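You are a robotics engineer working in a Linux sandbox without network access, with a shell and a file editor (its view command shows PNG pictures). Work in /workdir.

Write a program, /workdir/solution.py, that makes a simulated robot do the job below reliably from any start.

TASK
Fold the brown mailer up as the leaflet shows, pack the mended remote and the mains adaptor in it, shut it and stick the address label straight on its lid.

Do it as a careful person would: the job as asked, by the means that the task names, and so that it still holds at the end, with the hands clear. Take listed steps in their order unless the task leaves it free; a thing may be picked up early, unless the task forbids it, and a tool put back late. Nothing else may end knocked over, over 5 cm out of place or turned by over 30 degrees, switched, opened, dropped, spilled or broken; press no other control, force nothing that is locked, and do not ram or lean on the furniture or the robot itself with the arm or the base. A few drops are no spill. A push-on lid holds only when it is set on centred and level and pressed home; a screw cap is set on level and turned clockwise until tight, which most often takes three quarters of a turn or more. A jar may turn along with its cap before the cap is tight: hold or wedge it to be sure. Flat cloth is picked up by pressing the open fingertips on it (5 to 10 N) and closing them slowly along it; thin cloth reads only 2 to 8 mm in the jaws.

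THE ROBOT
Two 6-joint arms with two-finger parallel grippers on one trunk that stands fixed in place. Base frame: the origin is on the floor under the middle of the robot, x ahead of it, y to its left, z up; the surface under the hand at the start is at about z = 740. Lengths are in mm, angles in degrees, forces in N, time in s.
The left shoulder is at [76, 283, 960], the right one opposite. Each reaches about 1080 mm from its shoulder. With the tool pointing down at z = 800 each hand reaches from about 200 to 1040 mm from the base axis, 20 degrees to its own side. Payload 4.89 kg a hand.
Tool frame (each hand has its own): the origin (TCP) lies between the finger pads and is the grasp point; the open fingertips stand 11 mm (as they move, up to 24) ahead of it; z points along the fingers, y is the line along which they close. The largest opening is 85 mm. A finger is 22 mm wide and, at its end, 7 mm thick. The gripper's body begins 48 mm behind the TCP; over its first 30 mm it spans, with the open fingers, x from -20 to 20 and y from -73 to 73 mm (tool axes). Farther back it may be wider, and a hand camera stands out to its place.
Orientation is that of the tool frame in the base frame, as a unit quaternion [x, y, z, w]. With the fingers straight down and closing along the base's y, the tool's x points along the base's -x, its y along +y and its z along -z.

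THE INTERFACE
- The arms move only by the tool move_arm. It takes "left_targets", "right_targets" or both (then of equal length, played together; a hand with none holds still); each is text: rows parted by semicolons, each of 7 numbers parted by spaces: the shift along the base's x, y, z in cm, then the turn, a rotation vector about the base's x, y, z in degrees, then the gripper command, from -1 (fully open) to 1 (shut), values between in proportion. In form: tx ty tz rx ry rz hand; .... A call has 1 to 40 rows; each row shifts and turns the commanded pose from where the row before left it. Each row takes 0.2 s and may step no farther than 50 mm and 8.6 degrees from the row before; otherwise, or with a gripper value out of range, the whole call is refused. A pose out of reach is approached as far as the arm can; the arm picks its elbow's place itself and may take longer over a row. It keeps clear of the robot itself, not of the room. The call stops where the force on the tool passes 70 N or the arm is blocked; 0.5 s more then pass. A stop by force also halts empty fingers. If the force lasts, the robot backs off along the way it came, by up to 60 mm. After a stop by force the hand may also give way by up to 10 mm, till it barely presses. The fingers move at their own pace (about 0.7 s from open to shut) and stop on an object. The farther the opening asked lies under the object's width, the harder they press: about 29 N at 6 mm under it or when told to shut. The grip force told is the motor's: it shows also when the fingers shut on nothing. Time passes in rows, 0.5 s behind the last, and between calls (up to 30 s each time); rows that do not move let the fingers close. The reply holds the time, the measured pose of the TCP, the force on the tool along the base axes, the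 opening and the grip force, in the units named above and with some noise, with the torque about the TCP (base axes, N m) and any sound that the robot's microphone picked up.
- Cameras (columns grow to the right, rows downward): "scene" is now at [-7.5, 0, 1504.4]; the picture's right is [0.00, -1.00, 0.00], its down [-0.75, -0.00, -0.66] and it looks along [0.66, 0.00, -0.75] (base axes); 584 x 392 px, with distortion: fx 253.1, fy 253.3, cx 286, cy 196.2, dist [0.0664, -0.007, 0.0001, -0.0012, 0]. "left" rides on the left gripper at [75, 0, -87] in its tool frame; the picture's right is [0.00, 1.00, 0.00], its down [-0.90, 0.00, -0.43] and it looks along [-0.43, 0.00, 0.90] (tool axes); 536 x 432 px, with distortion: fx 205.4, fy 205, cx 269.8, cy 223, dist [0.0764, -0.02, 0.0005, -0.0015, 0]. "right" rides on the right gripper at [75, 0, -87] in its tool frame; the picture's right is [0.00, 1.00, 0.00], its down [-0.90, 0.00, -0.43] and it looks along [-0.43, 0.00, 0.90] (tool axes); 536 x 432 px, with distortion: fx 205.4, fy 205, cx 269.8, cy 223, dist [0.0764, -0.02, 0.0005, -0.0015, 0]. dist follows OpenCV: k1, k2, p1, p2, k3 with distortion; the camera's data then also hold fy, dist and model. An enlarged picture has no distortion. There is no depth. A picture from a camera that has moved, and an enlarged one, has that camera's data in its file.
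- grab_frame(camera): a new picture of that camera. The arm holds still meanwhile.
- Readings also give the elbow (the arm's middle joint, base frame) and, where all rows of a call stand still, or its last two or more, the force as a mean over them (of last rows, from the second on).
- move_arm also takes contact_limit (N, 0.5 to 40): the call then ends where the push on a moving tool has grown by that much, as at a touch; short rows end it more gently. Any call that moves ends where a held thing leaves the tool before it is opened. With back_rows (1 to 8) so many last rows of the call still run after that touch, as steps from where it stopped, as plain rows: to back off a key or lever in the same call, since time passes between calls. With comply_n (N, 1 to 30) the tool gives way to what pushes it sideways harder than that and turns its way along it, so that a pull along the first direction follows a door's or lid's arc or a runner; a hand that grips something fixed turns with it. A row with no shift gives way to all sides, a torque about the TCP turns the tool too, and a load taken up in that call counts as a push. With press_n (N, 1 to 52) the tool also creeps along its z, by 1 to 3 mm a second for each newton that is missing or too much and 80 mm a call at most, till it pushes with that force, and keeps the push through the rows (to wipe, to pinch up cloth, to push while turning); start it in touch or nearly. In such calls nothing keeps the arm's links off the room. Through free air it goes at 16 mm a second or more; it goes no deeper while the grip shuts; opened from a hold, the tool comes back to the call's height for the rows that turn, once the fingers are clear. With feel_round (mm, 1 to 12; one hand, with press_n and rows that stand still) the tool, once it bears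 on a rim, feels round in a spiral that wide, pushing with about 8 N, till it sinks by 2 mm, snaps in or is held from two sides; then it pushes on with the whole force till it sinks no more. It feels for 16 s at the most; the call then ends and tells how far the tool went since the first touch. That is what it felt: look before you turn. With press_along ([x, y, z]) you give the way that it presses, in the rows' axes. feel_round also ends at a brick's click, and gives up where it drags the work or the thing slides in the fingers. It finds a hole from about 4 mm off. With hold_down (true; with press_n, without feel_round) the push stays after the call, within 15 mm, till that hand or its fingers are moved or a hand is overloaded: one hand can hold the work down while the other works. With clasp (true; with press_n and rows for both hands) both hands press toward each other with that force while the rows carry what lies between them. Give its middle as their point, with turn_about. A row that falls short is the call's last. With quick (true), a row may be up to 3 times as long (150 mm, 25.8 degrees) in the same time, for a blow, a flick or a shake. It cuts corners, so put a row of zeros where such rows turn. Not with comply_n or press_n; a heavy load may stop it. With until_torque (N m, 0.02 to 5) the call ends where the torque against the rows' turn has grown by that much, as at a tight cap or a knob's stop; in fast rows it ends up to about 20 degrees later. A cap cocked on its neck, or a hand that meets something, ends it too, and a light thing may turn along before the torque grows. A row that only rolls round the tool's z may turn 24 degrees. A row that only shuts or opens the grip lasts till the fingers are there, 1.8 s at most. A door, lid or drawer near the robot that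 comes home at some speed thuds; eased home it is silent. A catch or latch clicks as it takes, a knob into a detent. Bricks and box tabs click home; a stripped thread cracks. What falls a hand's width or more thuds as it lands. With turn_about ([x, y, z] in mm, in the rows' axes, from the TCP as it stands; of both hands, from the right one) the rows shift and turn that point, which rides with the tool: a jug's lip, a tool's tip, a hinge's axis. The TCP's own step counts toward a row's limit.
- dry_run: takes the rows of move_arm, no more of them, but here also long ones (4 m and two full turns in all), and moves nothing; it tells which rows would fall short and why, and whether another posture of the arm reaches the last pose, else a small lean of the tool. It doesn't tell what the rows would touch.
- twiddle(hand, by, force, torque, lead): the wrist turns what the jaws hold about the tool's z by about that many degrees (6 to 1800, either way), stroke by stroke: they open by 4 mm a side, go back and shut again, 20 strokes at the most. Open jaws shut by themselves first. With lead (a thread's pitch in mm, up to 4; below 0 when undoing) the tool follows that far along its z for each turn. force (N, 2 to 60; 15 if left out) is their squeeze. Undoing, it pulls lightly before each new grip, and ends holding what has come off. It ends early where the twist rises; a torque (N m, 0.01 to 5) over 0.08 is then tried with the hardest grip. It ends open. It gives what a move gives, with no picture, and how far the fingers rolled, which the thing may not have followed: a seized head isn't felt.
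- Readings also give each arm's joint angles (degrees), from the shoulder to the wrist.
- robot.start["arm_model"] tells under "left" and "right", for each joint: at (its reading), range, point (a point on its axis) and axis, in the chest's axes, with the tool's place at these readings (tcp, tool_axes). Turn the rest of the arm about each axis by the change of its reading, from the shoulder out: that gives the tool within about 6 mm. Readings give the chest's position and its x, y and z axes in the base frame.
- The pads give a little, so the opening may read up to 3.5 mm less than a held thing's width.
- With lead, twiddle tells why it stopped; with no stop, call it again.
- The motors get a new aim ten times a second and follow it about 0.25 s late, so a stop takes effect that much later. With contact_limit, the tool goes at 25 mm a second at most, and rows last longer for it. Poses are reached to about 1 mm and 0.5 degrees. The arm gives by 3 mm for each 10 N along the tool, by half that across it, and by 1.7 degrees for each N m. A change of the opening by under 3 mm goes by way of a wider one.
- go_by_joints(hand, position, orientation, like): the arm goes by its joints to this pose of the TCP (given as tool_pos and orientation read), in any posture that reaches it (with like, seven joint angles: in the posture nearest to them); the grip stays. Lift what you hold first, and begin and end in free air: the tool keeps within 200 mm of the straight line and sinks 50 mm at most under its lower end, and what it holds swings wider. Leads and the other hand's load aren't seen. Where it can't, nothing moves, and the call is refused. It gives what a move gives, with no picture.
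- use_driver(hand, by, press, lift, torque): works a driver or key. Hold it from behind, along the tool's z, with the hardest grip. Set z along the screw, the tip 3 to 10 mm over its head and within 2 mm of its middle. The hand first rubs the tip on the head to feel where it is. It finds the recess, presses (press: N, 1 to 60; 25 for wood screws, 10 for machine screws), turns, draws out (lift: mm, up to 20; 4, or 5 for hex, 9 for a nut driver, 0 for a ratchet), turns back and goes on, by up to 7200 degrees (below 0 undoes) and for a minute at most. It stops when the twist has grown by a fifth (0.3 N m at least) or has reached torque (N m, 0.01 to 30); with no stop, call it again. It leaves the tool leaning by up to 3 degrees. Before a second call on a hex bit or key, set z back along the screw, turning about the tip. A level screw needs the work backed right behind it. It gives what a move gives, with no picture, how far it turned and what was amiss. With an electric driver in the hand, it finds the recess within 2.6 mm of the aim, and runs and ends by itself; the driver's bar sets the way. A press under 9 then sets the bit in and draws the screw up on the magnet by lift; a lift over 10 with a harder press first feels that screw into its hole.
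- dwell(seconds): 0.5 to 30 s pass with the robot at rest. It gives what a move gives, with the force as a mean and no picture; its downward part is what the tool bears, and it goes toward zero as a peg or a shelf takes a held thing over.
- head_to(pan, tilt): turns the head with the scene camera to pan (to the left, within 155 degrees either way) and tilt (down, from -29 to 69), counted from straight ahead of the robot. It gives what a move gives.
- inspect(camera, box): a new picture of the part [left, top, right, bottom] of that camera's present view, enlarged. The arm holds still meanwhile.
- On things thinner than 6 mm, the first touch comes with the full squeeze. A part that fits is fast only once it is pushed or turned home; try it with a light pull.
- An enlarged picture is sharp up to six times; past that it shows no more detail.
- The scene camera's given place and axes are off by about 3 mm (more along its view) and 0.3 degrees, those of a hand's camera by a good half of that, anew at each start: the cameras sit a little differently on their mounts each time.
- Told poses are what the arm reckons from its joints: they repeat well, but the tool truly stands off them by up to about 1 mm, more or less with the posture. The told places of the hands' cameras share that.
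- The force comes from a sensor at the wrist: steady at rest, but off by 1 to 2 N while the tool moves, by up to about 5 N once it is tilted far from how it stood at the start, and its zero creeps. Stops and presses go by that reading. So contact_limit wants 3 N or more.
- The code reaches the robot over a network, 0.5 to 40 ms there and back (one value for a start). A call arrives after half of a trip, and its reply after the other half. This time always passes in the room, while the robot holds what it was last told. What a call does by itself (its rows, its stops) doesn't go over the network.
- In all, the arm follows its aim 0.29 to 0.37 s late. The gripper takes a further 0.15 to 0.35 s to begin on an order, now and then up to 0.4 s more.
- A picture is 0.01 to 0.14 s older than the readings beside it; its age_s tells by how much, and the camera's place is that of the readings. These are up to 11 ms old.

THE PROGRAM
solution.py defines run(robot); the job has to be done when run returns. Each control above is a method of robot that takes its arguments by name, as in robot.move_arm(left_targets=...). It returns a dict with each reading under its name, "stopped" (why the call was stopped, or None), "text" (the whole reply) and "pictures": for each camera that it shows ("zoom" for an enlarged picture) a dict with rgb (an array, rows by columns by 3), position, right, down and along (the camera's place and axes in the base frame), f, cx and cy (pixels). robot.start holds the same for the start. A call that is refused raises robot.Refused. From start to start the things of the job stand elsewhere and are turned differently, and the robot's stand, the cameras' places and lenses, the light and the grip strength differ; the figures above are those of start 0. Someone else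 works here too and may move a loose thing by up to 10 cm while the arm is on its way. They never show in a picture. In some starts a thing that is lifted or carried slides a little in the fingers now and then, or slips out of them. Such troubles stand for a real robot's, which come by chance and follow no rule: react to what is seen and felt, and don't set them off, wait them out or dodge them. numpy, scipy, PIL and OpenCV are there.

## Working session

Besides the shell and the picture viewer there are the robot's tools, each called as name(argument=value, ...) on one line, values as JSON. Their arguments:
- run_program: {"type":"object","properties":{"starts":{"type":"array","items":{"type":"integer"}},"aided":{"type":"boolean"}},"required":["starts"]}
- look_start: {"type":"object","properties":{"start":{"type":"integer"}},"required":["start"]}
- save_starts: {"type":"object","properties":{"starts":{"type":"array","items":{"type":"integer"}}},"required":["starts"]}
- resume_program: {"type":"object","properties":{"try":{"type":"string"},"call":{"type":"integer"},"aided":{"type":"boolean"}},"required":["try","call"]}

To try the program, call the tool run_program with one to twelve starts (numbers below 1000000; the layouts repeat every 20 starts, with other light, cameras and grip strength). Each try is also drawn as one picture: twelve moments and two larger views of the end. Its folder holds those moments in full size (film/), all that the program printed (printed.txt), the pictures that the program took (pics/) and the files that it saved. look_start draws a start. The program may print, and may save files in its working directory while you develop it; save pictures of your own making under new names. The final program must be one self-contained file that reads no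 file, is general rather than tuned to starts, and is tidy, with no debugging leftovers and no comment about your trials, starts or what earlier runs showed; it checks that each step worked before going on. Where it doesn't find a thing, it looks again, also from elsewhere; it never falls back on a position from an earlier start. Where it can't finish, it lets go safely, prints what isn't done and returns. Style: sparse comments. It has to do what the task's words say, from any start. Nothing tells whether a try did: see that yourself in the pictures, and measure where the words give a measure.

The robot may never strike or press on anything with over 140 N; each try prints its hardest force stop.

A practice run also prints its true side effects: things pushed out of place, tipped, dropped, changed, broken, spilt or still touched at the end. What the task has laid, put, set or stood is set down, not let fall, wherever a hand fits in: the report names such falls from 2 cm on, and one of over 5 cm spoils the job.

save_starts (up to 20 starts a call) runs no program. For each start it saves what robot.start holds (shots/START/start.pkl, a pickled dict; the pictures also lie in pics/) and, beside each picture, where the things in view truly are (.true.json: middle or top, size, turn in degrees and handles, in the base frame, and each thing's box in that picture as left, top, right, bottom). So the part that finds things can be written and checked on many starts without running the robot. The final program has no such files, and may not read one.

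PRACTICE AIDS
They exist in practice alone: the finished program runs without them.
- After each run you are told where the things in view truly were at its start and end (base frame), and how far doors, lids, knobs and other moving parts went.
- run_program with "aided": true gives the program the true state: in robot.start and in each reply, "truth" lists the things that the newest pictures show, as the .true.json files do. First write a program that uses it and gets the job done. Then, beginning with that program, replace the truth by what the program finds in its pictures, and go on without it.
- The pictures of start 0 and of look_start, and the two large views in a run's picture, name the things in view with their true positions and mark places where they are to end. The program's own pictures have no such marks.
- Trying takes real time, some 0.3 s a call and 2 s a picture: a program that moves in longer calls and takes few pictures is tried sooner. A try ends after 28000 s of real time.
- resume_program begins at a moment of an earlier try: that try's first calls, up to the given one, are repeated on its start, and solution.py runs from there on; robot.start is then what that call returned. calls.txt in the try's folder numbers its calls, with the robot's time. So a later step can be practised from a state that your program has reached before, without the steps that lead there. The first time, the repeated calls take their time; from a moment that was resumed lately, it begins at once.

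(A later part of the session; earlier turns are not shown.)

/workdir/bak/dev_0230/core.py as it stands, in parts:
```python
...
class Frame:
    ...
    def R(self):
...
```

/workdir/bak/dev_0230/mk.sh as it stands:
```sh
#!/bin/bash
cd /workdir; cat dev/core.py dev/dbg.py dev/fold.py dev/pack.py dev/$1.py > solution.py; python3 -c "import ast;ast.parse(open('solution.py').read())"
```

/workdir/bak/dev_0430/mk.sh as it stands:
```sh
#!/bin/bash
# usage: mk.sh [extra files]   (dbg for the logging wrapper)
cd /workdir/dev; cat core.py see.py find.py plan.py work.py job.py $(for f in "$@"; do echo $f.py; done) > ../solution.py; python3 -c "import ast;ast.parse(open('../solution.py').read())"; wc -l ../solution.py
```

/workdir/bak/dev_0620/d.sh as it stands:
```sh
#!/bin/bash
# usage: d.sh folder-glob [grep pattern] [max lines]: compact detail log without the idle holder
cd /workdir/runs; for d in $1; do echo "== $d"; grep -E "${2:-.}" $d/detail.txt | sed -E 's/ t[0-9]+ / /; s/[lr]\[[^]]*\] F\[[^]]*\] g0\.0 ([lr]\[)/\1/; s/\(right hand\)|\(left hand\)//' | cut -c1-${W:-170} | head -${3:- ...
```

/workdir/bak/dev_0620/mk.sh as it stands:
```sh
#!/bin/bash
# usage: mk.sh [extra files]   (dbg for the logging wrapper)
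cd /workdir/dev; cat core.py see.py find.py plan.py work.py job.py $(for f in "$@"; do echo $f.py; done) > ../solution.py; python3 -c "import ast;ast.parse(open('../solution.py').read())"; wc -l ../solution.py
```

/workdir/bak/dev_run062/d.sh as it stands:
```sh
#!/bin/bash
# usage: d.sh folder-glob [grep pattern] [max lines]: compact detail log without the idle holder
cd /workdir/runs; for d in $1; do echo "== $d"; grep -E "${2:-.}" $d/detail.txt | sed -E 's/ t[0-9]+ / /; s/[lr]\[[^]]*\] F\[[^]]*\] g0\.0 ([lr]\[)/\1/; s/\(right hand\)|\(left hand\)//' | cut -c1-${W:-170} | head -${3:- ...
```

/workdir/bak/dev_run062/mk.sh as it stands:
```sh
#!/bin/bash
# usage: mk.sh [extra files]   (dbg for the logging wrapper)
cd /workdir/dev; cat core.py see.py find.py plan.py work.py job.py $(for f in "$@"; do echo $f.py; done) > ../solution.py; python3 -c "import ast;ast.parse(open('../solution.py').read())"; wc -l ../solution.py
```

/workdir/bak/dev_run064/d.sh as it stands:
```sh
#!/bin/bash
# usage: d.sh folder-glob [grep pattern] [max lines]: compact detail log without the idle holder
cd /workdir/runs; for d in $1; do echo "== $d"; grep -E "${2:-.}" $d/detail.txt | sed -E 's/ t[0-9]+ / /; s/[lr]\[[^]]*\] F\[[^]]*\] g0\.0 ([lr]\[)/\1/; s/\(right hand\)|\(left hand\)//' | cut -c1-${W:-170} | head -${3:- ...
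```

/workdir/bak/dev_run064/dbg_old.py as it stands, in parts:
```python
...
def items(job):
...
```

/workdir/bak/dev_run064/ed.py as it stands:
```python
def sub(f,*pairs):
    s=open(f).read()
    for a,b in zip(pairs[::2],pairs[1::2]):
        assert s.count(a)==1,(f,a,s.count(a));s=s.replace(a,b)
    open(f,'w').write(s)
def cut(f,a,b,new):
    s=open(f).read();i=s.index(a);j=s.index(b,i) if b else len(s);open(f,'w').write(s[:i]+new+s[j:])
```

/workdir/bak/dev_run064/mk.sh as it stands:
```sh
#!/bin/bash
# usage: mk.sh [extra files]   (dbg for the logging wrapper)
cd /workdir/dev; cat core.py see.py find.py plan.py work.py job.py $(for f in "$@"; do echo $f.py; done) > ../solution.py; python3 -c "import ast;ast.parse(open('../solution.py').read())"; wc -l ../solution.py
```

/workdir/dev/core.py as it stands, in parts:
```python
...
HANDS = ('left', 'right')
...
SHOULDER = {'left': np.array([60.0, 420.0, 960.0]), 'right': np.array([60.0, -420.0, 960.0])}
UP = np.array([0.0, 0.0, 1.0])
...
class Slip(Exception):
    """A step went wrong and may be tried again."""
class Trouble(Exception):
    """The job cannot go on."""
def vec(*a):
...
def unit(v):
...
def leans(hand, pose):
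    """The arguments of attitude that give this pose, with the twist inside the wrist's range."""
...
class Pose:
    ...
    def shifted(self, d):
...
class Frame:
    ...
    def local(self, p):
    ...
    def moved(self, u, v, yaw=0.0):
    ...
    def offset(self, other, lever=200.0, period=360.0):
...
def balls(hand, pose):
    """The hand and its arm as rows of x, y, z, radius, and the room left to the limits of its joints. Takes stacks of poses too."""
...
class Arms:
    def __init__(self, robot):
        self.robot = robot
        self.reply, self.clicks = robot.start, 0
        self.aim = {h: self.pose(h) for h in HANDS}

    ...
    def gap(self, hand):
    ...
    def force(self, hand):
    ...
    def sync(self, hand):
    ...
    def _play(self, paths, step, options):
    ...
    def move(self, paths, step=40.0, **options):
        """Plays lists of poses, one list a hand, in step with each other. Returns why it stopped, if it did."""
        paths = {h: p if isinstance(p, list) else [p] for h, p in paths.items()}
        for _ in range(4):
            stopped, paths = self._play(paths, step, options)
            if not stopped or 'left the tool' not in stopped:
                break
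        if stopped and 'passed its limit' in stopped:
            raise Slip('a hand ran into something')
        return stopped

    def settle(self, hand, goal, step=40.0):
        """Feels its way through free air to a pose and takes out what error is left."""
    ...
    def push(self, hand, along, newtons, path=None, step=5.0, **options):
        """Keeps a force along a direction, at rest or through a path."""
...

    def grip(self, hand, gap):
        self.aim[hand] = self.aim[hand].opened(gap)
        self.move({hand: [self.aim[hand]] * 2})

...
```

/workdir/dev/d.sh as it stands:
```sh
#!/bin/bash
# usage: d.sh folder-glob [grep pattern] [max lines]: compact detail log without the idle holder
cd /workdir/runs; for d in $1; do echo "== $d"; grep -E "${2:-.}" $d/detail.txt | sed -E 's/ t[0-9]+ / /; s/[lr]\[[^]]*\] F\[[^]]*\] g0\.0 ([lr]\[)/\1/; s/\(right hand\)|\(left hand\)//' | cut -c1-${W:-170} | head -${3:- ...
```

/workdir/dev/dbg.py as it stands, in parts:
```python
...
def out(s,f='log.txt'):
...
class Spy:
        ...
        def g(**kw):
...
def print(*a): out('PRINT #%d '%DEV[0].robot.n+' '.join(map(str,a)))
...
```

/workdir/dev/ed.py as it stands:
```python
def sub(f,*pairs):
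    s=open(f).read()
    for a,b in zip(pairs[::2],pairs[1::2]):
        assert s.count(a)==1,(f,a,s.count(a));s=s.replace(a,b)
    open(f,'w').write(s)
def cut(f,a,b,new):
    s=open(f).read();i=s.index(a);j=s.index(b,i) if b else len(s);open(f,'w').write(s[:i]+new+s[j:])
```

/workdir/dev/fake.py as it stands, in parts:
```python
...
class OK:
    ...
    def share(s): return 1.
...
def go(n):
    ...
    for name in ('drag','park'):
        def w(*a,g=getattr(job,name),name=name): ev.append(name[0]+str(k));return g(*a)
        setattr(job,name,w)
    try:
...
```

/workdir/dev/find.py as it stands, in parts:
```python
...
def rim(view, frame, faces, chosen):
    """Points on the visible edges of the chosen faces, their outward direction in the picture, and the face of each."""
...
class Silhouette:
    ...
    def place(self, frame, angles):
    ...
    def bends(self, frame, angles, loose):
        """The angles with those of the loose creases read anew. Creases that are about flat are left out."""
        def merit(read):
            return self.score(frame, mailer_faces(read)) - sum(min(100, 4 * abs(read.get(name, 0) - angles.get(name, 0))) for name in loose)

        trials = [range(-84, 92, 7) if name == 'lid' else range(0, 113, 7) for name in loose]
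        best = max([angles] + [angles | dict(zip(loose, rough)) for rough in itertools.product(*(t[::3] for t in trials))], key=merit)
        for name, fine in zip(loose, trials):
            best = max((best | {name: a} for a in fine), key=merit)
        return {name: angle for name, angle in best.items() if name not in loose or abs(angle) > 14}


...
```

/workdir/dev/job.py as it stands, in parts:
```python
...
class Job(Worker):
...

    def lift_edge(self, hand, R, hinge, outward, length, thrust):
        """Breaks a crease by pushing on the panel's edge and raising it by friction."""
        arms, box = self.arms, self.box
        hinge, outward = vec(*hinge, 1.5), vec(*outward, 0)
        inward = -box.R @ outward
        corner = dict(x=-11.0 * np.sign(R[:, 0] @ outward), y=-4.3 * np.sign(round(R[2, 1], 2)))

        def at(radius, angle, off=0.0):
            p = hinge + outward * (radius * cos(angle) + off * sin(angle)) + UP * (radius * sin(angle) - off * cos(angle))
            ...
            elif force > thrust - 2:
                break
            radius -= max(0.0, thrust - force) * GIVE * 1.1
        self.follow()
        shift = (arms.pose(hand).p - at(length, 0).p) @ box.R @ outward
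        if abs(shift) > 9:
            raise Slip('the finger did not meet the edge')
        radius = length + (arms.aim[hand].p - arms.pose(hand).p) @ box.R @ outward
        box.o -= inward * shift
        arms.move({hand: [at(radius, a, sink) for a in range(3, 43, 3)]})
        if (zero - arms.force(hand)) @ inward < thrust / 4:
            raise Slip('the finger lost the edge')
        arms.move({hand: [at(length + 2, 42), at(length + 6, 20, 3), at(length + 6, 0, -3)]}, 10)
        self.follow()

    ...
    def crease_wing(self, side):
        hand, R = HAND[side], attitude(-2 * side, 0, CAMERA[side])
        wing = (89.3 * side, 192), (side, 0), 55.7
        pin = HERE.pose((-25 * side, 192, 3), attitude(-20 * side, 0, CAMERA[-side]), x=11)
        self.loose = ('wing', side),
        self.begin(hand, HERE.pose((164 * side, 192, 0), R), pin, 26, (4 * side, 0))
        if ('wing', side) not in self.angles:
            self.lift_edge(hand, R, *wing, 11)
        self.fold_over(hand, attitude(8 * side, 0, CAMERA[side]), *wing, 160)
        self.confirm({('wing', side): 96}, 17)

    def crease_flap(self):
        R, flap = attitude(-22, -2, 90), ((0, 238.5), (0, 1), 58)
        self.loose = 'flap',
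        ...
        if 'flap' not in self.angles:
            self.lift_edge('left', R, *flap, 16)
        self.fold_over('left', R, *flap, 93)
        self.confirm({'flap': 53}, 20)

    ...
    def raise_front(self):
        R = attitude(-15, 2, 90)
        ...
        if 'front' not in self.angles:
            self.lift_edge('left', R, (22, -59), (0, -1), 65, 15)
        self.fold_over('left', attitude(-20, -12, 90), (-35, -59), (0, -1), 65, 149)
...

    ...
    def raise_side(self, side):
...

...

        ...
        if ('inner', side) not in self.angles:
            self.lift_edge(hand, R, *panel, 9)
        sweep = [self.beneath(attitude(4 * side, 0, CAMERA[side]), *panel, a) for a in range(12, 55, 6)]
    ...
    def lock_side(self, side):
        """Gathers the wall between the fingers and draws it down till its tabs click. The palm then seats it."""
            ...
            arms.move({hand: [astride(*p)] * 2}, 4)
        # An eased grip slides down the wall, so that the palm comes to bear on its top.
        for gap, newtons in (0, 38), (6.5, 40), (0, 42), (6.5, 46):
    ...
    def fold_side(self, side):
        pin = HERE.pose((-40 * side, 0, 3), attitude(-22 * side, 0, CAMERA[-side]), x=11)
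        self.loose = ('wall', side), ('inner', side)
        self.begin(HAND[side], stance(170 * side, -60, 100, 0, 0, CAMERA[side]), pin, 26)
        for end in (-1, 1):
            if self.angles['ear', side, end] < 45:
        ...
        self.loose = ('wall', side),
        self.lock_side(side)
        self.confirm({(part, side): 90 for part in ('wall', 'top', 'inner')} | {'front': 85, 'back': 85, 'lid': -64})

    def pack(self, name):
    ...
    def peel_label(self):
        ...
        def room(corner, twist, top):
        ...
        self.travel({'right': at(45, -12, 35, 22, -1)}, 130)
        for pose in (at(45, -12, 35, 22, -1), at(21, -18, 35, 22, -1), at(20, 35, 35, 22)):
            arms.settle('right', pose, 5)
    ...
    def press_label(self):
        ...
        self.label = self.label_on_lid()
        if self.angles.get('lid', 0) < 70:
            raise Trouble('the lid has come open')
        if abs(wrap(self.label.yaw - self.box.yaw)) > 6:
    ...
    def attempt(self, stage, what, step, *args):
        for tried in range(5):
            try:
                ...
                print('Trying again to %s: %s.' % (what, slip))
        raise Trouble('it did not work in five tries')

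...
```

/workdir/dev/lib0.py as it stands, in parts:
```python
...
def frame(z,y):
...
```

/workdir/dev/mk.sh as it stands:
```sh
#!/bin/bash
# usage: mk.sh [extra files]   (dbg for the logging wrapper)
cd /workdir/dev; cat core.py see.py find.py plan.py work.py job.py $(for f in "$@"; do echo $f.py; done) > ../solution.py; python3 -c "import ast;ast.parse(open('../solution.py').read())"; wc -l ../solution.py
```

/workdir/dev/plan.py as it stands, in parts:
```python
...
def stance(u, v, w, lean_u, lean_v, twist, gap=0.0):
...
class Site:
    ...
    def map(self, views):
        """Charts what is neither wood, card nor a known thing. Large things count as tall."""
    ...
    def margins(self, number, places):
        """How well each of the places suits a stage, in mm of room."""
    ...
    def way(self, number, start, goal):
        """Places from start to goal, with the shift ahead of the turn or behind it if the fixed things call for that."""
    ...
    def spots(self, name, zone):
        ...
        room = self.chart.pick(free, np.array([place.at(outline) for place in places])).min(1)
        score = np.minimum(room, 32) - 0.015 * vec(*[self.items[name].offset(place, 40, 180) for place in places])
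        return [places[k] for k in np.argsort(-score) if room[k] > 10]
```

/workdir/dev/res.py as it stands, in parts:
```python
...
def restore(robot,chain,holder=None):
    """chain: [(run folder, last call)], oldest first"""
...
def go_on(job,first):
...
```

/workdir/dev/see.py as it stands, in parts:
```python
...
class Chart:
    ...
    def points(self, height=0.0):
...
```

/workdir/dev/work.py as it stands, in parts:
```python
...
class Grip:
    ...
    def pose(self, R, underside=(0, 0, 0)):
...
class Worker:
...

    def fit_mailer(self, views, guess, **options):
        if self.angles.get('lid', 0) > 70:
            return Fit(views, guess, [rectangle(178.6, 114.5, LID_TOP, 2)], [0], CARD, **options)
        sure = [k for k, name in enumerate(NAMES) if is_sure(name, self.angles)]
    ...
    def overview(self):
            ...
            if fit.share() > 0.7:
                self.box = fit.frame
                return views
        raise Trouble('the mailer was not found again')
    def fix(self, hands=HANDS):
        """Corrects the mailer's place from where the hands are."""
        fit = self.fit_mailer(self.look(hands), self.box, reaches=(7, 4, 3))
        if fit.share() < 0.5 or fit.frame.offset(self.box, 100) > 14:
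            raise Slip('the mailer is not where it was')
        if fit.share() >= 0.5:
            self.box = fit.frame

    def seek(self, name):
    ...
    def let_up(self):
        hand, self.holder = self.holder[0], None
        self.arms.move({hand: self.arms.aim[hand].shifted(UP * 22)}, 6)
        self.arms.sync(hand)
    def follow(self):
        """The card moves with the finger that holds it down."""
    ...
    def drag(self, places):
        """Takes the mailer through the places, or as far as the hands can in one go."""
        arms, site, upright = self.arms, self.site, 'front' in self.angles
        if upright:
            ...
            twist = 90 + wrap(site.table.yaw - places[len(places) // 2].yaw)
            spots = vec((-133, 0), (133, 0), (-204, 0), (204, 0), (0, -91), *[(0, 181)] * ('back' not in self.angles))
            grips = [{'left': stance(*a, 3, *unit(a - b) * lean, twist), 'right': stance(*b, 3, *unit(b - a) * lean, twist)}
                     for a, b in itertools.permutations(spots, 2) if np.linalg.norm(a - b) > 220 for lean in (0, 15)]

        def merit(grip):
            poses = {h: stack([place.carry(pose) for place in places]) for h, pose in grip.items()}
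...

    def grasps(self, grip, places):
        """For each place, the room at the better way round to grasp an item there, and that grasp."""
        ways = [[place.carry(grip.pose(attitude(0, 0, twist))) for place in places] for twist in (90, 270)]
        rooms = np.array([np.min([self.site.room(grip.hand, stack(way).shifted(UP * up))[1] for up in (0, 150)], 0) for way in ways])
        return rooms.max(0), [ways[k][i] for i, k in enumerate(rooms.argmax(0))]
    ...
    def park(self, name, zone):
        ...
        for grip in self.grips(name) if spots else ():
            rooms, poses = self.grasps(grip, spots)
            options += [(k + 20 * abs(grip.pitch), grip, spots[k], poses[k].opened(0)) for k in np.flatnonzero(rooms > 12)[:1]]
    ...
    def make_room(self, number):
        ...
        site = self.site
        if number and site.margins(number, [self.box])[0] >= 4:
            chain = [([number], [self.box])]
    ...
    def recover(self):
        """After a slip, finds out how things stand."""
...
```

View /workdir/pics/m.png

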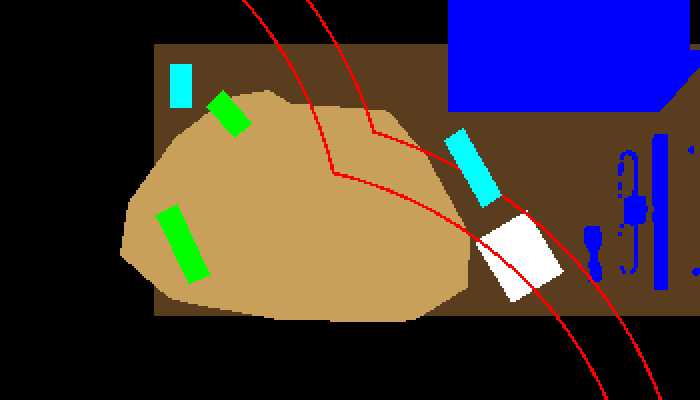

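```bash
cd /workdir/dev; cat > e.py <<'E'
from ed import *
sub('plan.py','''        score = np.minimum(room, 32) - 0.015 * vec(*[self.items[name].offset(place, 40, 180) for place in places])
''','''        far = vec(*[min(math.dist(place.o[:2], SHOULDER[hand][:2]) for hand in HANDS) for place in places])
        score = np.minimum(room, 32) - 0.2 * np.maximum(far - 770, 0) - 0.015 * vec(*[self.items[name].offset(place, 40, 180) for place in places])
''',"free places for an item and the fingers beside it, the best first.".capitalize(),"Free places for an item and the fingers beside it, the best first: roomy, well within reach, and near.")
sub('job.py',"at(21, -18, 35, 22, -1)","at(24, -16, 35, 22, -1)",
"def lift_edge(self, hand, R, hinge, outward, length, thrust):","def lift_edge(self, name, hand, R, hinge, outward, length, thrust):",
"        box.o -= inward * shift\n","        box.o -= inward * shift\n        self.angles[name] = 15\n",
"self.lift_edge(hand, R, *wing, 11)","self.lift_edge(('wing', side), hand, R, *wing, 11)",
"self.lift_edge('left', R, *flap, 16)","self.lift_edge('flap', 'left', R, *flap, 16)",
"self.lift_edge('left', R, (22, -59)","self.lift_edge('front', 'left', R, (22, -59)",
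"self.lift_edge(hand, R, *panel, 9)","self.lift_edge(('inner', side), hand, R, *panel, 9)",
"""        self.loose = ('wall', side),
        self.lock_side(side)
""","""        self.lock_side(side)
        self.loose = ('wall', side),
""",
"        # An eased grip slides","        if not 7.5 < arms.gap(hand) < 13:\n            raise Slip('the fingers missed the wall')\n        # An eased grip slides",
)
sub('find.py','abs(angle) > 14}','abs(angle) > 10}')
sub('core.py','''        for _ in range(4):
            stopped, paths = self._play(paths, step, options)
            if not stopped or 'left the tool' not in stopped:
                break
''','''        for _ in range(4):
            stopped, paths = self._play(paths, step, options)
            if stopped and self.pin and '(%s hand): the force on the tool passed' % self.pin[0] in stopped and self.pin[0] not in paths:
                pin, self.pin = self.pin, None
                self.sync(pin[0])
                self.push(pin[0], -UP, pin[1], hold_down=True)
            elif not stopped or 'left the tool' not in stopped:
                break
''')
E
python3 e.py; grep -n "def push" -A8 core.py; grep -n "\.push(" *.py | grep -E "^(work|job|core)\.py"
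```

```text
255:    def push(self, hand, along, newtons, path=None, step=5.0, **options):
256-        """Keeps a force along a direction, at rest or through a path."""
257-        stopped = self.move({hand: path or [self.aim[hand]] * 7}, step, press_n=newtons,
258-                            press_along=[float(v) for v in along], **options)
259-        now = self.pose(hand)
260-        give = 0.15 * (along + now.R[:, 2] * (now.R[:, 2] @ along))
261-        self.aim[hand] = Pose(now.p + give * newtons, self.aim[hand].R, self.aim[hand].gap)
262-        return stopped
263-
core.py:237:                self.push(pin[0], -UP, pin[1], hold_down=True)
work.py:181:        arms.push(hand, -UP, newtons, [arms.aim[hand]] * 3, hold_down=True)
```

```bash
cd /workdir/dev; cat > e.py <<'E'
from ed import *
cut('core.py','        for _ in range(4):\n            stopped, paths','        if stopped and \'passed its limit\'','''        jolts = 0
        for _ in range(5):
            hand, newtons = self.pinned or (None, 0)
            if hand and hand not in paths and self.force(hand)[2] < newtons / 2:
                self.sync(hand)
                self.pin(hand, newtons)
            stopped, paths = self._play(paths, step, options)
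            jolted = bool(stopped) and '(%s hand): the force on the tool passed' % hand in stopped
            jolts += jolted
            if not (jolted and jolts == 1 or stopped and 'left the tool' in stopped):
                break
''')
cut('core.py','    def push(','    def grip(','''    def pin(self, hand, newtons):
        """Keeps a hand pressing down while the other one works. The press is taken up again if a jolt ends it."""
        self.pinned = None
        self.move({hand: [self.aim[hand]] * 4}, press_n=newtons, press_along=[0.0, 0.0, -1.0], hold_down=True)
        now, self.pinned = self.pose(hand), (hand, newtons)
        self.aim[hand] = Pose(now.p - 0.15 * newtons * (UP + now.R[:, 2] * now.R[2, 2]), self.aim[hand].R, self.aim[hand].gap)

''')
sub('core.py','self.reply, self.clicks = robot.start, 0','self.reply, self.clicks, self.pinned = robot.start, 0, None')
sub('work.py',"arms.push(hand, -UP, newtons, [arms.aim[hand]] * 3, hold_down=True)","arms.pin(hand, newtons)",
"        hand, self.holder = self.holder[0], None\n","        hand, self.holder, self.arms.pinned = self.holder[0], None, None\n",
"""    def fit_mailer(self, views, guess, **options):
        if self.angles.get('lid', 0) > 70:
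""","""    def is_shut(self):
        return self.angles.get('lid', 0) > 70

    def fit_mailer(self, views, guess, **options):
        if self.is_shut():
""",
"arms, site, upright = self.arms, self.site, 'front' in self.angles","arms, site, upright = self.arms, self.site, 'front' in self.angles and not self.is_shut()",
"""            spots = vec((-133, 0), (133, 0), (-204, 0), (204, 0), (0, -91), *[(0, 181)] * ('back' not in self.angles))
            grips = [{'left': stance(*a, 3, *unit(a - b) * lean, twist), 'right': stance(*b, 3, *unit(b - a) * lean, twist)}
                     for a, b in itertools.permutations(spots, 2) if np.linalg.norm(a - b) > 220 for lean in (0, 15)]
""","""            spots = vec((-133, 0), (133, 0), (-204, 0), (204, 0), (0, -91), *[(0, 181)] * ('back' not in self.angles))
            spots, w = (vec((-97, 0), (97, 0)), 68) if self.is_shut() else (spots, 3)
            grips = [{'left': stance(*a, w, *unit(a - b) * lean, twist), 'right': stance(*b, w, *unit(b - a) * lean, twist)}
                     for a, b in itertools.permutations(spots, 2) if np.linalg.norm(a - b) > 190 for lean in (0, 15)]
""",
"if number and site.margins(number, [self.box])[0] >= 4:","if number and site.margins(number, [self.box])[0] >= (-10 if self.is_shut() else 4):",
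"""        if fit.share() >= 0.5:
            self.box = fit.frame
""","        self.box = fit.frame\n",
"if fit.share() < 0.5 or fit.frame.offset(self.box, 100) > 14:","if not fit.share() > 0.5 or fit.frame.offset(self.box, 100) > 14:")
sub('job.py',"        if self.angles.get('lid', 0) < 70:\n            raise Trouble('the lid has come open')","        if not self.is_shut():\n            raise Trouble('the lid has come open')",
"for tried in range(5):","for tried in range(6):","five tries","six tries")
sub('fake.py',"def w(*a,g=getattr(job,name),name=name): ev.append(name[0]+str(k));return g(*a)","""def w(*a,g=getattr(job,name),name=name):
            g(*a);ev.append(name[0]+str(k)+(':%s%d'%(a[0][0],min(math.dist(site.items[a[0]].o[:2],SHOULDER[h][:2]) for h in HANDS)) if name=='park' else ''))""")
E
python3 e.py; sed -n '/def share/,/^$/p' find.py; sed -n '/class Fit/,/def share/p' find.py | head -40
```

```text
    def share(self, faces=None, least=12):
        """How much of the edges in sight was found; NaN where too little is in sight."""
        found = self.found if faces is None else self.found[np.isin(self.faces, faces)]
        return found.mean() if len(found) >= least else np.nan

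class Fit:
    """Shifts and turns a frame till the edges of the chosen faces lie on edges in the pictures.
    With learn, the cameras' mounts are fitted too."""

    def __init__(self, views, frame, faces, chosen, feature, reaches=(12, 7, 4, 3), learn=False):
        self.frame, self.found, self.faces = frame, np.zeros(0, bool), np.zeros(0, int)
        for reach in reaches:
            rows = [row for view in views for row in self.measure(view, faces, chosen, feature, reach, learn)]
            if not rows:
                break
            off, change, steep, scale, self.faces = (np.concatenate(column) for column in zip(*rows))
            mounts = [next((v.mount for v in views if v.camera == hand), np.zeros(6)) * learn for hand in HANDS]
            prior = np.diag(vec(0.3, 0.3, 0.3, 3, *2 * [0.2, 0.2, 0.2, 20, 20, 20]))
            trust = np.clip(steep / 0.25 - 0.4, 0, 1) * np.minimum(scale, 1.0) ** 2
            move = np.zeros(16)
            for width in reach * vec(1, 0.6, 0.4, 0.3, 0.3):
                weighted = change.T * trust / (1 + ((off - change @ move) / width) ** 2) ** 2
                move = np.linalg.solve(weighted @ change + prior, weighted @ off - prior @ vec(0, 0, 0, 0, *mounts[0], *mounts[1]))
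            self.frame = Frame(*self.frame.o + (move[0], move[1], 0), self.frame.yaw + math.degrees(move[2] / 100))
            self.found = (steep > 0.15) & (np.abs(off - change @ move) < 1.5 + 1 / scale)
            for view in views if learn else ():
                view.remount(view.mount + move[4:].reshape(2, 6)[HANDS.index(view.camera)])

    def measure(self, view, faces, chosen, feature, reach, learn):
        points, normals, names = rim(view, self.frame, faces, chosen)
        if len(points):
            points = self.frame.at(points)
            seen, off, slope, steep, scale = edges(view, points, normals, feature, reach)
            camera = -np.hstack([slope @ view.axes.T, np.radians(np.cross(points - view.eye, slope) @ view.axes.T)]) * learn
            change = np.hstack([slope[:, :2], np.cross(points - self.frame.o, slope)[:, 2:] / 100, 1 / scale[:, None],
                                *(camera * (view.camera == hand) for hand in HANDS)])
            yield off[seen], change[seen], steep[seen], scale[seen], names[seen]

    def share(self, faces=None, least=12):
```

```bash
cd /workdir/dev; cat > e.py <<'E'
from ed import *
sub('work.py','''        """Corrects the mailer's place from where the hands are."""
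''','''        """Corrects the mailer's place from where the hands are, if they see enough of it."""
''',"""        if not fit.share() > 0.5 or fit.frame.offset(self.box, 100) > 14:
""","""        if np.isnan(fit.share()):
            return
        if fit.share() < 0.5 or fit.frame.offset(self.box, 100) > 14:
""")
E
python3 e.py; grep -n "share(" *.py | grep -E "^(work|job|find|plan)" | grep -v "share()" ; (python3 fake.py 0 1 2 3 4 5 6 7 8 9 > f1.txt 2>&1 &) ; timeout 570 python3 fake.py 10 11 12 13 14 15 16 17 18 19 > f2.txt 2>&1; sleep 5; cat f1.txt f2.txt | cut -c1-200
```

```text
find.py:115:    def share(self, faces=None, least=12):
0 t1223 cpu43 p0:r577 p0:a747 d0 d7 {}
1 t1317 cpu52 p0:r554 p0:a753 d0 d0 d0 d5 d7 {}
2 t1288 cpu60 p0:r557 p0:a461 d0 d0 d0 d6 {}
3 t1387 cpu70 p0:r330 p0:a621 d0 d0 d3 d3 d3 d5 d7 {}
4 t1209 cpu46 p0:r611 p0:a771 d0 {}
5 t1287 cpu49 p0:r524 p0:a332 d0 d0 d5 d7 {}
6 t1237 cpu49 p0:r599 p0:a504 d0 d0 {'rise:L': -16, 'pack/pick/travel:L': -2, 'pack/pick/settle:L': -2, 'pack/travel/rise:L': -2}
7 t1266 cpu58 p0:r508 p0:a550 d0 d5 d7 {}
8 t1269 cpu49 p0:r568 p0:a672 d0 d0 d0 {}
9 t1368 cpu73 p0:r309 p0:a372 d0 d3 d3 d3 d5 d7 {}
10 t1214 cpu44 p0:r515 p0:a626 d0 {}
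11 t1280 cpu51 p0:r743 p0:a690 d0 d0 d0 d6 {'pack/pick/travel:L': -2, 'pack/pick/settle:L': -2, 'pack/travel/rise:L': -2}
12 t1403 cpu72 p0:r281 p0:a358 d0 d3 d3 d3 d3 d3 d5 d7 {}
13 t1364 cpu67 p0:r421 p0:a301 d0 d0 d0 d4 d4 d7 {}
14 t1238 cpu55 p0:a479 d0 d0 d5 {}
15 t1274 cpu48 p0:r589 p0:a665 d0 d0 d0 d6 {}
16 t1295 cpu64 p0:r509 p0:a661 d0 d0 d5 d7 {}
17 t1348 cpu40 p0:r728 p0:a590 d0 d0 d0 p1:a720 d5 d7 {'pack/pick/travel:L': -10, 'pack/travel/rise:L': -10}
18 t1331 cpu65 p0:r366 p0:a522 d0 d0 d0 p1:a532 d5 d7 {}
```

```bash
cd /workdir/dev; cat > t19.py <<'E'
from fake import *
for n in map(int,sys.argv[1:]):
    job,f=go(n);site=job.site;seen=set()
    for tag,P in f.rec:
        p=P['left'];p.gap=30;sh,room=site.room('left',p,False)
        if room<0 and (tag,int(room)//6) not in seen:
            seen.add((tag,int(room)//6))
            c=sh[:-6];L=site.table.local(c[:,:3]);k=np.argmax(L[:,1]+c[:,3])
            print(tag,int(room),'joint',int(balls('left',p)[1]),'tcp',site.table.local(p.p),leans('left',p),'deepest',k,L[k],c[k,3])
E
(python3 t19.py 6 > f1.txt &); python3 t19.py 17 > f2.txt; sleep 15; cat f1.txt f2.txt | cut -c1-200 | head -20
```

```text
6 t1237 cpu48 p0:r599 p0:a504 d0 d0 {'rise:L': -16, 'pack/pick/travel:L': -2, 'pack/pick/settle:L': -2, 'pack/travel/rise:L': -2}
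rise -16 joint 189 tcp [125. 506. 325.] [-0. -0.  0.] deepest 4 [ 93. 537. 385.] 24.0
pack/pick/travel -2 joint 120 tcp [105. 480. 207.] [ -0.  -0. 149.] deepest 5 [ 93. 523. 267.] 24.0
pack/pick/settle -2 joint 120 tcp [105. 480. 187.] [ -0.  -0. 149.] deepest 5 [ 93. 523. 247.] 24.0
pack/travel/rise -2 joint 120 tcp [105. 480. 214.] [ -0.  -0. 149.] deepest 5 [ 93. 523. 274.] 24.0
17 t1348 cpu52 p0:r728 p0:a590 d0 d0 d0 p1:a720 d5 d7 {'pack/pick/travel:L': -10, 'pack/travel/rise:L': -10}
pack/pick/travel -10 joint 110 tcp [172. 493. 206.] [  9. -16. -60.] deepest 4 [201. 532. 263.] 24.0
pack/travel/rise -10 joint 108 tcp [172. 493. 212.] [  9. -16. -60.] deepest 4 [201. 532. 269.] 24.0
```

```bash
cd /workdir/dev; cat > e.py <<'E'
from ed import *
sub('work.py','def grasps(self, grip, places):','def grasps(self, grip, places, lift=150):','for up in (0, 150)]','for up in (0, lift)]','rooms, poses = self.grasps(grip, spots)','rooms, poses = self.grasps(grip, spots, 200)')
sub('find.py','''    def share(self, faces=None, least=12):
''','''    def share(self):
''','''        found = self.found if faces is None else self.found[np.isin(self.faces, faces)]
        return found.mean() if len(found) >= least else np.nan
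''','''        return self.found.mean() if len(self.found) >= 12 else np.nan
''',"self.frame, self.found, self.faces = frame, np.zeros(0, bool), np.zeros(0, int)","self.frame, self.found = frame, np.zeros(0, bool)",
"off, change, steep, scale, self.faces = (","off, change, steep, scale = (","points, normals, names = rim(","points, normals = rim(",", scale[seen], names[seen]",", scale[seen]")
E
python3 e.py; cat see.py; sed -n '1,80p' find.py
```

```text
TABLE_Z, TABLE_DEPTH = 740.0, 560.0
BRIGHT, WARM, YELLOW = np.eye(3)
CARD = BRIGHT + 4 * YELLOW


class View:
    """A picture as maps of brightness, warmth and yellowness; NaN where the arms are in the way."""

    def __init__(self, picture, arms, camera='scene', mount=np.zeros(6)):
        self.told = vec(*picture['position']), vec(picture['right'], picture['down'], picture['along'])
        self.camera = camera
        self.remount(mount)
        self.focal = vec(picture['f'], picture.get('fy', picture['f']))
        self.middle = vec(picture['cx'], picture['cy'])
        self.lens = vec(*picture.get('dist', (0, 0, 0, 0, 0)))
        r, g, b = np.log(picture['rgb'].astype(np.float32) + 4).transpose(2, 0, 1)
        self.maps = np.dstack([g, cv2.GaussianBlur(r - b, (0, 0), 0.7), cv2.GaussianBlur(2 * g - r - b, (0, 0), 0.9)])
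        flat = (np.dstack(np.meshgrid(*map(np.arange, g.shape[::-1]))) - self.middle) / self.focal
        flat = cv2.undistortPoints(flat.reshape(-1, 1, 2), np.eye(3), self.lens).reshape(flat.shape)
        rays = np.dstack([flat, np.ones(g.shape)]) @ self.axes
        rays /= np.linalg.norm(rays, axis=-1, keepdims=True)
        for *centre, radius in arms:
            off = centre - self.eye
            if off @ off > 70 ** 2:
                self.maps[rays @ off > math.sqrt(max(0, off @ off - (radius * 1.1 + 6) ** 2))] = np.nan

    def remount(self, mount):
        """Corrects the told place by a shift and a turn in the camera's own axes."""
        eye, axes = self.told
        self.mount, self.eye, self.axes = mount, eye + mount[:3] @ axes, turn(*mount[3:]).T @ axes

    def pixels(self, points):
        d = (points - self.eye) @ self.axes.T
        flat = d[..., :2] / np.maximum(d[..., 2:], 1.0)
        x, y = np.moveaxis(flat * np.minimum(1, 1.75 / (np.linalg.norm(flat, axis=-1, keepdims=True) + 1e-9)), -1, 0)
        k1, k2, p1, p2, k3 = self.lens
        r = x * x + y * y
        s = 1 + r * (k1 + r * (k2 + r * k3))
        return np.stack([x * s + 2 * p1 * x * y + p2 * (r + 2 * x * x),
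                         y * s + 2 * p2 * x * y + p1 * (r + 2 * y * y)], -1) * self.focal + self.middle

    def sample(self, pixels):
        return cv2.remap(self.maps, pixels.astype(np.float32), None, cv2.INTER_LINEAR, borderValue=(np.nan,) * 3)

    def read(self, points):
        """The maps at a 2D array of points."""
        return self.sample(self.pixels(points))

    def onto(self, points, z):
        """Where the lines of sight through the points meet a level plane."""
        rays = points - self.eye
        return self.eye + rays * ((z - self.eye[2]) / np.minimum(rays[..., 2:], -1.0))


class Chart:
    """A grid of square cells on the table."""

    def __init__(self, frame, low, high, cell):
        self.frame, self.low, self.cell = frame, vec(*low), cell
        self.u, self.v = np.meshgrid(np.arange(low[0], high[0], cell), np.arange(low[1], high[1], cell))

    def points(self, height=0.0):
        return self.frame.at(np.dstack([self.u, self.v, self.u * 0 + height]))

    def cells(self, points):
        return (self.frame.local(points)[..., :2] - self.low) / self.cell

    def fill(self, polygons, grow=0.0):
        mask = np.zeros(self.u.shape, np.uint8)
        for polygon in polygons:
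            cv2.fillPoly(mask, [np.round(self.cells(polygon) * 16).astype(np.int32)], 1, shift=4)
        return self.distance(mask) <= grow if grow else mask > 0

    def distance(self, mask):
        return cv2.distanceTransform((mask == 0).astype(np.uint8), cv2.DIST_L2, 5) * self.cell

    def pick(self, grid, points):
        at = np.round(self.cells(points)).astype(int)
        return grid[np.clip(at[..., 1], 0, grid.shape[0] - 1), np.clip(at[..., 0], 0, grid.shape[1] - 1)]


def find_table(views):
    """The table's front left corner, from the corner that its warm wood makes with the cold wall behind it."""
    chart = Chart(Frame(550, 0, TABLE_Z, 0), (-900, -900), (900, 900), 4.0)
    warmth = [view.read(chart.points()) @ WARM for view in views]
    middle = (chart.u.shape[0] - 1) / 2

    def best(yaw):
        spin = cv2.getRotationMatrix2D((middle, middle), yaw, 1)
        score = 0
        for w in warmth:
            w = cv2.warpAffine(w, spin, w.shape, borderValue=np.nan)
            back, end = (np.clip(np.nan_to_num(np.roll(w, k, axis) - np.roll(w, -k, axis)) - 0.3, 0, None) for k, axis in ((3, 0), (-3, 1)))
            score = score + np.sqrt(np.maximum(cv2.blur(back, (110, 1), anchor=(0, 0)) * cv2.blur(end, (1, 60), anchor=(0, 59)), 0))
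        _, top, _, at = cv2.minMaxLoc(score)
        return top, yaw, (vec(*at) - middle) * chart.cell

    rough = max(map(best, np.arange(-180.0, 0.0, 2.0)), key=lambda found: found[0])[1]
    score, yaw, corner = max(map(best, rough + np.arange(-2, 2.1, 0.5)), key=lambda found: found[0])
    if score < 0.08:
        return None
    return Frame(*Frame(*chart.frame.o - (2, 2, 0), yaw).at((corner[0], corner[1] - TABLE_DEPTH, 0))[:2], TABLE_Z, yaw)


def rectangle(width, length, height=0.0, v=0.0):
    return vec((-1, -1, 0), (1, -1, 0), (1, 1, 0), (-1, 1, 0)) * (width / 2, length / 2, 0) + (0, v, height)


def block(width, length, height, v=0.0):
    foot, top = rectangle(width, length, 0, v), rectangle(width, length, height, v)
    return [vec(foot[k - 1], foot[k], top[k], top[k - 1]) for k in range(4)] + [top]


def beads(polygon, step):
    """Points along a polygon's sides, the way each side runs, and its number."""
    found = []
    for k, (a, b) in enumerate(zip(polygon, np.roll(polygon, -1, 0))):
        n = max(1, round(np.linalg.norm(b - a) / step))
        found += [(a + (b - a) * (i + 0.5) / n, unit(b - a), k) for i in range(n)]
    return [np.array(column) for column in zip(*found)]


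def search(views, chart, feature, points, normals, groups, yaws):
    """The place on the chart where the feature falls off across an outline, in its weakest group of points too."""
    slopes = []
    for view in views:
        slope = np.dstack(np.gradient(view.read(chart.points(points[:, 2].mean())) @ feature)[::-1])
        slopes.append(slope / np.sqrt(dot(slope, slope) + 0.08 ** 2))
    slope = np.nansum(slopes, 0) / np.maximum(np.isfinite(slopes).sum(0), 1)
    slope = cv2.GaussianBlur(slope.astype(np.float32), (0, 0), 1.0)
    half = int(np.linalg.norm(points[:, :2], axis=1).max() / chart.cell) + 2
    best = -np.inf, None
    for yaw in yaws:
        cells = np.round(points @ turn(z=-yaw) / chart.cell).astype(int) + half
        scores = []
        for group in np.unique(groups):
            kernel, mine = np.zeros((2 * half + 1, 2 * half + 1, 2), np.float32), groups == group
            np.add.at(kernel, (cells[mine, 1], cells[mine, 0]), -(normals[mine] @ turn(z=-yaw))[:, :2] / mine.sum())
            scores.append(sum(cv2.filter2D(slope[..., k], -1, kernel[..., k], borderType=cv2.BORDER_CONSTANT) for k in (0, 1)))
        _, score, _, (i, j) = cv2.minMaxLoc(0.7 * np.min(scores, 0) + 0.3 * np.mean(scores, 0))
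        if score > best[0]:
            best = score, Frame(*chart.frame.at((chart.u[j, i], chart.v[j, i], 0)), chart.frame.yaw + yaw)
    return best


def rim(view, frame, faces, chosen):
    """Points on the visible edges of the chosen faces, their outward direction in the picture, and the face of each."""
    painted = np.full(2 * np.array(view.maps.shape[:2]), len(faces), np.uint8)
    lows = vec(*[face[:, 2].min() for face in faces], -np.inf)
    for k in sorted(range(len(faces)), key=lambda k: (k in chosen and lows[k] > 10, faces[k][:, 2].max())):
        outline = np.vstack([np.linspace(a, b, 5) for a, b in zip(faces[k], np.roll(faces[k], -1, 0))])
        cv2.fillPoly(painted, [np.round(view.pixels(frame.at(outline)) * 32).astype(np.int32)], k, shift=4)
    found = []
    for k in chosen:
        points, along, _ = beads(faces[k], 6.0)
        at = view.pixels(frame.at(points))
        along = view.pixels(frame.at(points + along)) - at
        normals = along[:, ::-1] * (1, -1) / np.sqrt(dot(along, along) + 1e-9)
        normals *= np.sign(dot(normals, at - view.pixels(frame.at(faces[k].mean(0)))))
        inner, outer = (cv2.remap(painted, ((at + normals * d) * 2)[None].astype(np.float32), None, cv2.INTER_NEAREST, borderValue=len(faces))[0]
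                        for d in (-1.2, 3.0))
        keep = np.isin(inner, chosen) & ~np.isin(outer, chosen) & (lows[outer] < lows[k] - 30)
        found.append((points[keep], normals[keep], np.full(keep.sum(), k)))
    return [np.concatenate(column) for column in zip(*found)]


def edges(view, points, normals, feature, reach):
    """For the points in sight: how many mm off the feature's steepest fall lies, and how that depends on the point."""
    at = view.pixels(points)
    change = np.hstack([dot(view.pixels(points + move) - at, normals) for move in np.eye(3)])
    scale = np.hypot(change[:, 0], change[:, 1]) + 1e-9
    step = np.clip(reach * scale / 8, 0.3, None)
    ticks = np.arange(-12, 13)
    profile = view.sample(at[:, None] + normals[:, None] * (step[:, None] * ticks)[..., None]) @ feature
    fall = profile[:, :-6] - profile[:, 6:] + 2 * (profile[:, 2:-4] - profile[:, 4:-2])
    seen = np.isfinite(fall).all(1) & (scale > 0.1)
    fall = np.nan_to_num(fall)
    top = np.argmax(fall[:, 1:-1] * (1 - 0.4 * (ticks[4:-4] / 8) ** 2), 1) + 1
    a, b, c = (fall[np.arange(len(top)), top + k] for k in (-1, 0, 1))
    off = (top - 9 + np.clip((c - a) / (2 * (2 * b - a - c) + 1e-6), -0.5, 0.5)) * step / scale
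    return seen, off, change / scale[:, None], b, scale
```

```bash
cd /workdir/dev; cat > e.py <<'E'
from ed import *
sub('find.py',"Points on the visible edges of the chosen faces, their outward direction in the picture, and the face of each.","Points on the visible edges of the chosen faces, and their outward direction in the picture.",
"found.append((points[keep], normals[keep], np.full(keep.sum(), k)))","found.append((points[keep], normals[keep]))")
E
python3 e.py; cat > x.py <<'E'

def test(robot):
    job=restore(robot,[('064_start21',294)],'right');arms=job.arms
    job.angles['front']=15;job.loose='front',
    arms.pinned='right',38
    arms.move({'left':arms.aim['left'].shifted(UP*0.5)})
    job.follow()
    job.recover()
    go_on(job,4)
E
./mk.sh dbg res x
```

```text
1716 ../solution.py
```

resume_program(try="064_start21", call=294, aided=true)

```text
start 21: the program ran to its end; ended at 1328 s after 378 calls; force stops 2, the hardest at 70 N; side effects: none; picture: runs/065_start21/film.png
truly, at the start (base frame, mm): brown mailer middle [626.0, 85.0, 741.0], turned -51.0 degrees; mended remote middle [556.0, 398.0, 748.0], turned -31.0 degrees; brown mailer inside top [629.0, 87.0, 743.0], turned -51.0 degrees; mains adaptor middle [365.0, 296.0, 751.0], turned -59.0 degrees; address label middle [869.0, -36.0, 815.0], turned -62.0 degrees; brown mailer right front ear middle [634.0, -68.0, 741.0], turned to -0.0 degrees (shut 90.0, open 0.0); brown mailer front wall middle [555.0, 27.0, 741.0], turned to 0.0 degrees (shut 90.0, open 0.0); brown mailer right outer wall middle [710.0, -19.0, 741.0], turned to -0.0 degrees (shut 90.0, open 0.0); brown mailer right wall top middle [732.0, -47.0, 741.0], turned to 0.0 degrees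 (shut 90.0, open 0.0); brown mailer right inner wall middle [755.0, -74.0, 741.0], turned to 0.0 degrees (shut 90.0, open 0.0); brown mailer left inner wall middle [497.0, 244.0, 741.0], turned to 0.0 degrees (shut 90.0, open 0.0); brown mailer left wall top middle [519.0, 217.0, 741.0], turned to 0.0 degrees (shut 90.0, open 0.0); brown mailer left front ear middle [478.0, 124.0, 741.0], turned to -0.0 degrees (shut 90.0, open 0.0); brown mailer left back ear middle [618.0, 238.0, 741.0], turned to 0.0 degrees (shut 90.0, open 0.0); brown mailer left outer wall middle [542.0, 189.0, 741.0], turned to -0.0 degrees (shut 90.0, open 0.0); brown mailer left lid wing middle [696.0, 288.0, 741.0], turned to 0.0 degrees (shut 90.0, open 0.0)
truly, at the end (base frame, mm): address label middle [540.0, 106.0, 806.0], turned -104.0 degrees; brown mailer left wall top middle [566.0, 224.0, 806.0], turned to 92.1 degrees (shut 90.0, open 0.0); brown mailer lid middle [543.0, 129.0, 804.0], turned to 91.2 degrees (shut 90.0, open 0.0); brown mailer left front ear middle [533.0, 232.0, 774.0], turned to 89.5 degrees (shut 90.0, open 0.0); brown mailer front wall middle [483.0, 143.0, 774.0], turned to 86.1 degrees (shut 90.0, open 0.0); brown mailer tuck flap middle [488.0, 142.0, 773.0], turned to 88.4 degrees (shut 90.0, open 0.0); brown mailer right wall top middle [519.0, 34.0, 807.0], turned to 82.1 degrees (shut 90.0, open 0.0); brown mailer left inner wall middle [565.0, 220.0, 774.0], turned to 87.3 degrees (shut 90.0, open 0.0); brown mailer left outer wall middle [567.0, 227.0, 774.0], turned to 89.6 degrees (shut 90.0, open 0.0); brown mailer back wall middle [599.0, 115.0, 774.0], turned to 91.1 degrees (shut 90.0, open 0.0); brown mailer right lid wing middle [522.0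, 42.0, 780.0], turned to 89.7 degrees (shut 90.0, open 0.0); brown mailer right inner wall middle [520.0, 38.0, 775.0], turned to 97.2 degrees (shut 90.0, open 0.0); brown mailer right outer wall middle [518.0, 31.0, 774.0], turned to 89.6 degrees (shut 90.0, open 0.0); brown mailer right front ear middle [485.0, 42.0, 774.0], turned to 89.5 degrees (shut 90.0, open 0.0); label feeder middle [902.0, -19.0, 777.0], turned -62.0 degrees
truly, parts that move: brown mailer right front ear turns from 90 (shut) to 0 (open) degrees: -0 at the start, -19.1 to 150.6 on the way, 89.5 at the end; brown mailer front wall turns from 90 (shut) to 0 (open) degrees: 0 at the start, 0 to 143.3 on the way, 86.1 at the end; brown mailer right outer wall turns from 90 (shut) to 0 (open) degrees: -0 at the start, -0 to 90.4 on the way, 89.6 at the end; brown mailer right wall top turns from 90 (shut) to 0 (open) degrees: 0 at the start, -0.1 to 84.4 on the way, 82.1 at the end; brown mailer right inner wall turns from 90 (shut) to 0 (open) degrees: 0 at the start, -0.1 to 109.5 on the way, 97.2 at the end; brown mailer left inner wall turns from 90 (shut) to 0 (open) degrees: 0 at the start, 0 to 110.5 on the way, 87.3 at the end; brown mailer left wall top turns from 90 (shut) to 0 (open) degrees: 0 at the start, -0.3 to 93.9 on the way, 92.1 at the end; brown mailer left front ear turns from 90 (shut) to 0 (open) degrees: -0 at the start, -19.1 to 149.9 on the way, 89.5 at the end
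```

```bash
cd /workdir/dev; grep -E 'PRINT|!|Trace|Error|SUBST|read|==' ../runs/065_start21/log.txt | cut -c1-130; W=170 ./d.sh 065_start21 '^#(29[5-9]) ' 6; grep -E 'peel_label/settle' ../runs/065_start21/detail.txt | cut -c1-110
```

```text
 read #303 fW 14/15
 read #327 fW 84/83
== raise the front wall #327 t636 fW=84 bW=80 RbE=-32 LfE=-7 Lid=-65 RLidw=90 RfE=-7 LbE=-32 LLidw=95 T=52
drag/fix #330 t654 [0.3 0.4]-0.3>[0.4 -0.7]-0.3 0.72/29 SUBST?
 read #418 RoW 91/89
== lock the right side #418 t837 RoW=90 RbE=90 RWt=83 RfE=90 RiW=96
 read #490 LoW 91/89
== lock the left side #490 t996 LfE=90 LoW=90 LiW=87 LWt=92 LbE=90
== pack the remote #537 t1077 
== pack the adaptor #564 t1127 
 read #604 Lid 91/91
== shut the lid #604 t1210 bW=91 Lid=91 T=88
== stick the label on #639 t1274 
 read #672 Lid 91/91
== press the label down #672 t1328 
== 065_start21
#295 test/pin r[37.8 20.4 6.4] F[7 -8 38] g0.0 box[-1.2 2.9]-1.0 LLidw=95 LbE=-32 Lid=-65 RLidw=90 RbE=-32 T=53 bW=81 fW=16 
#296 test r[37.8 20.4 6.5] F[7 -8 38] g0.0 box[-1.2 2.9]-1.0 
#297 recover/withdraw/rise r[37.8 20.9 6.5] F[7 -8 39] g0.0 box[-1.1 3.3]-1.0 
#298 withdraw/rise/let_up r[37.8 20.5 9.3] F[1 1 0] g0.0 box[-1.1 4.3]-1.0 
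#299 recover/withdraw/rise r[38.3 20.5 262.] F[1 1 0] g0.0 box[-1.1 4.3]-1.0 
#609 t1221 stick_label/peel_label/settle r[142.7 339.7 73.9] F[0 3 0] g22.1 box[-0.6 1.6]-0.1 lab[81.5 357.7 7
#610 t1222 stick_label/peel_label/settle r[143.4 340.7 74.8] F[-1 3 0] g22.1 box[-0.6 1.6]-0.1 lab[81.5 357.7 
#611 t1224 stick_label/peel_label/settle r[128.9 356.3 77.6] F[0 2 0] g22.1 box[-0.6 1.6]-0.1 lab[81.5 357.7 7
#612 t1225 stick_label/peel_label/settle r[128.9 356.2 86.3] F[-1 2 -1] g22.1 box[-0.6 1.6]-0.1 lab[81.5 357.7
```

```bash
cd /workdir/dev; grep -E '== shut' ../runs/064_start27/log.txt; cat > x.py <<'E'

def test(robot):
    job=restore(robot,[('064_start27',CALL)]);arms=job.arms
    job.angles.update({'back': 90, 'lid': 90, 'flap': 90})
    job.drag(job.site.way(6,job.box,job.box.moved(-50,30,-12)))
    out('margin %s'%job.site.margins(6,[job.box]));out(str(ANG))
    go_on(job,10)
E
n=$(grep -E '== shut' ../runs/064_start27/log.txt | sed -E 's/.*#([0-9]+).*/\1/'); sed -i "s/CALL/$n/" x.py; ./mk.sh dbg res x; echo $n
```

```text
== shut the lid #444 t956 Lid=95 T=84
1714 ../solution.py
444
```

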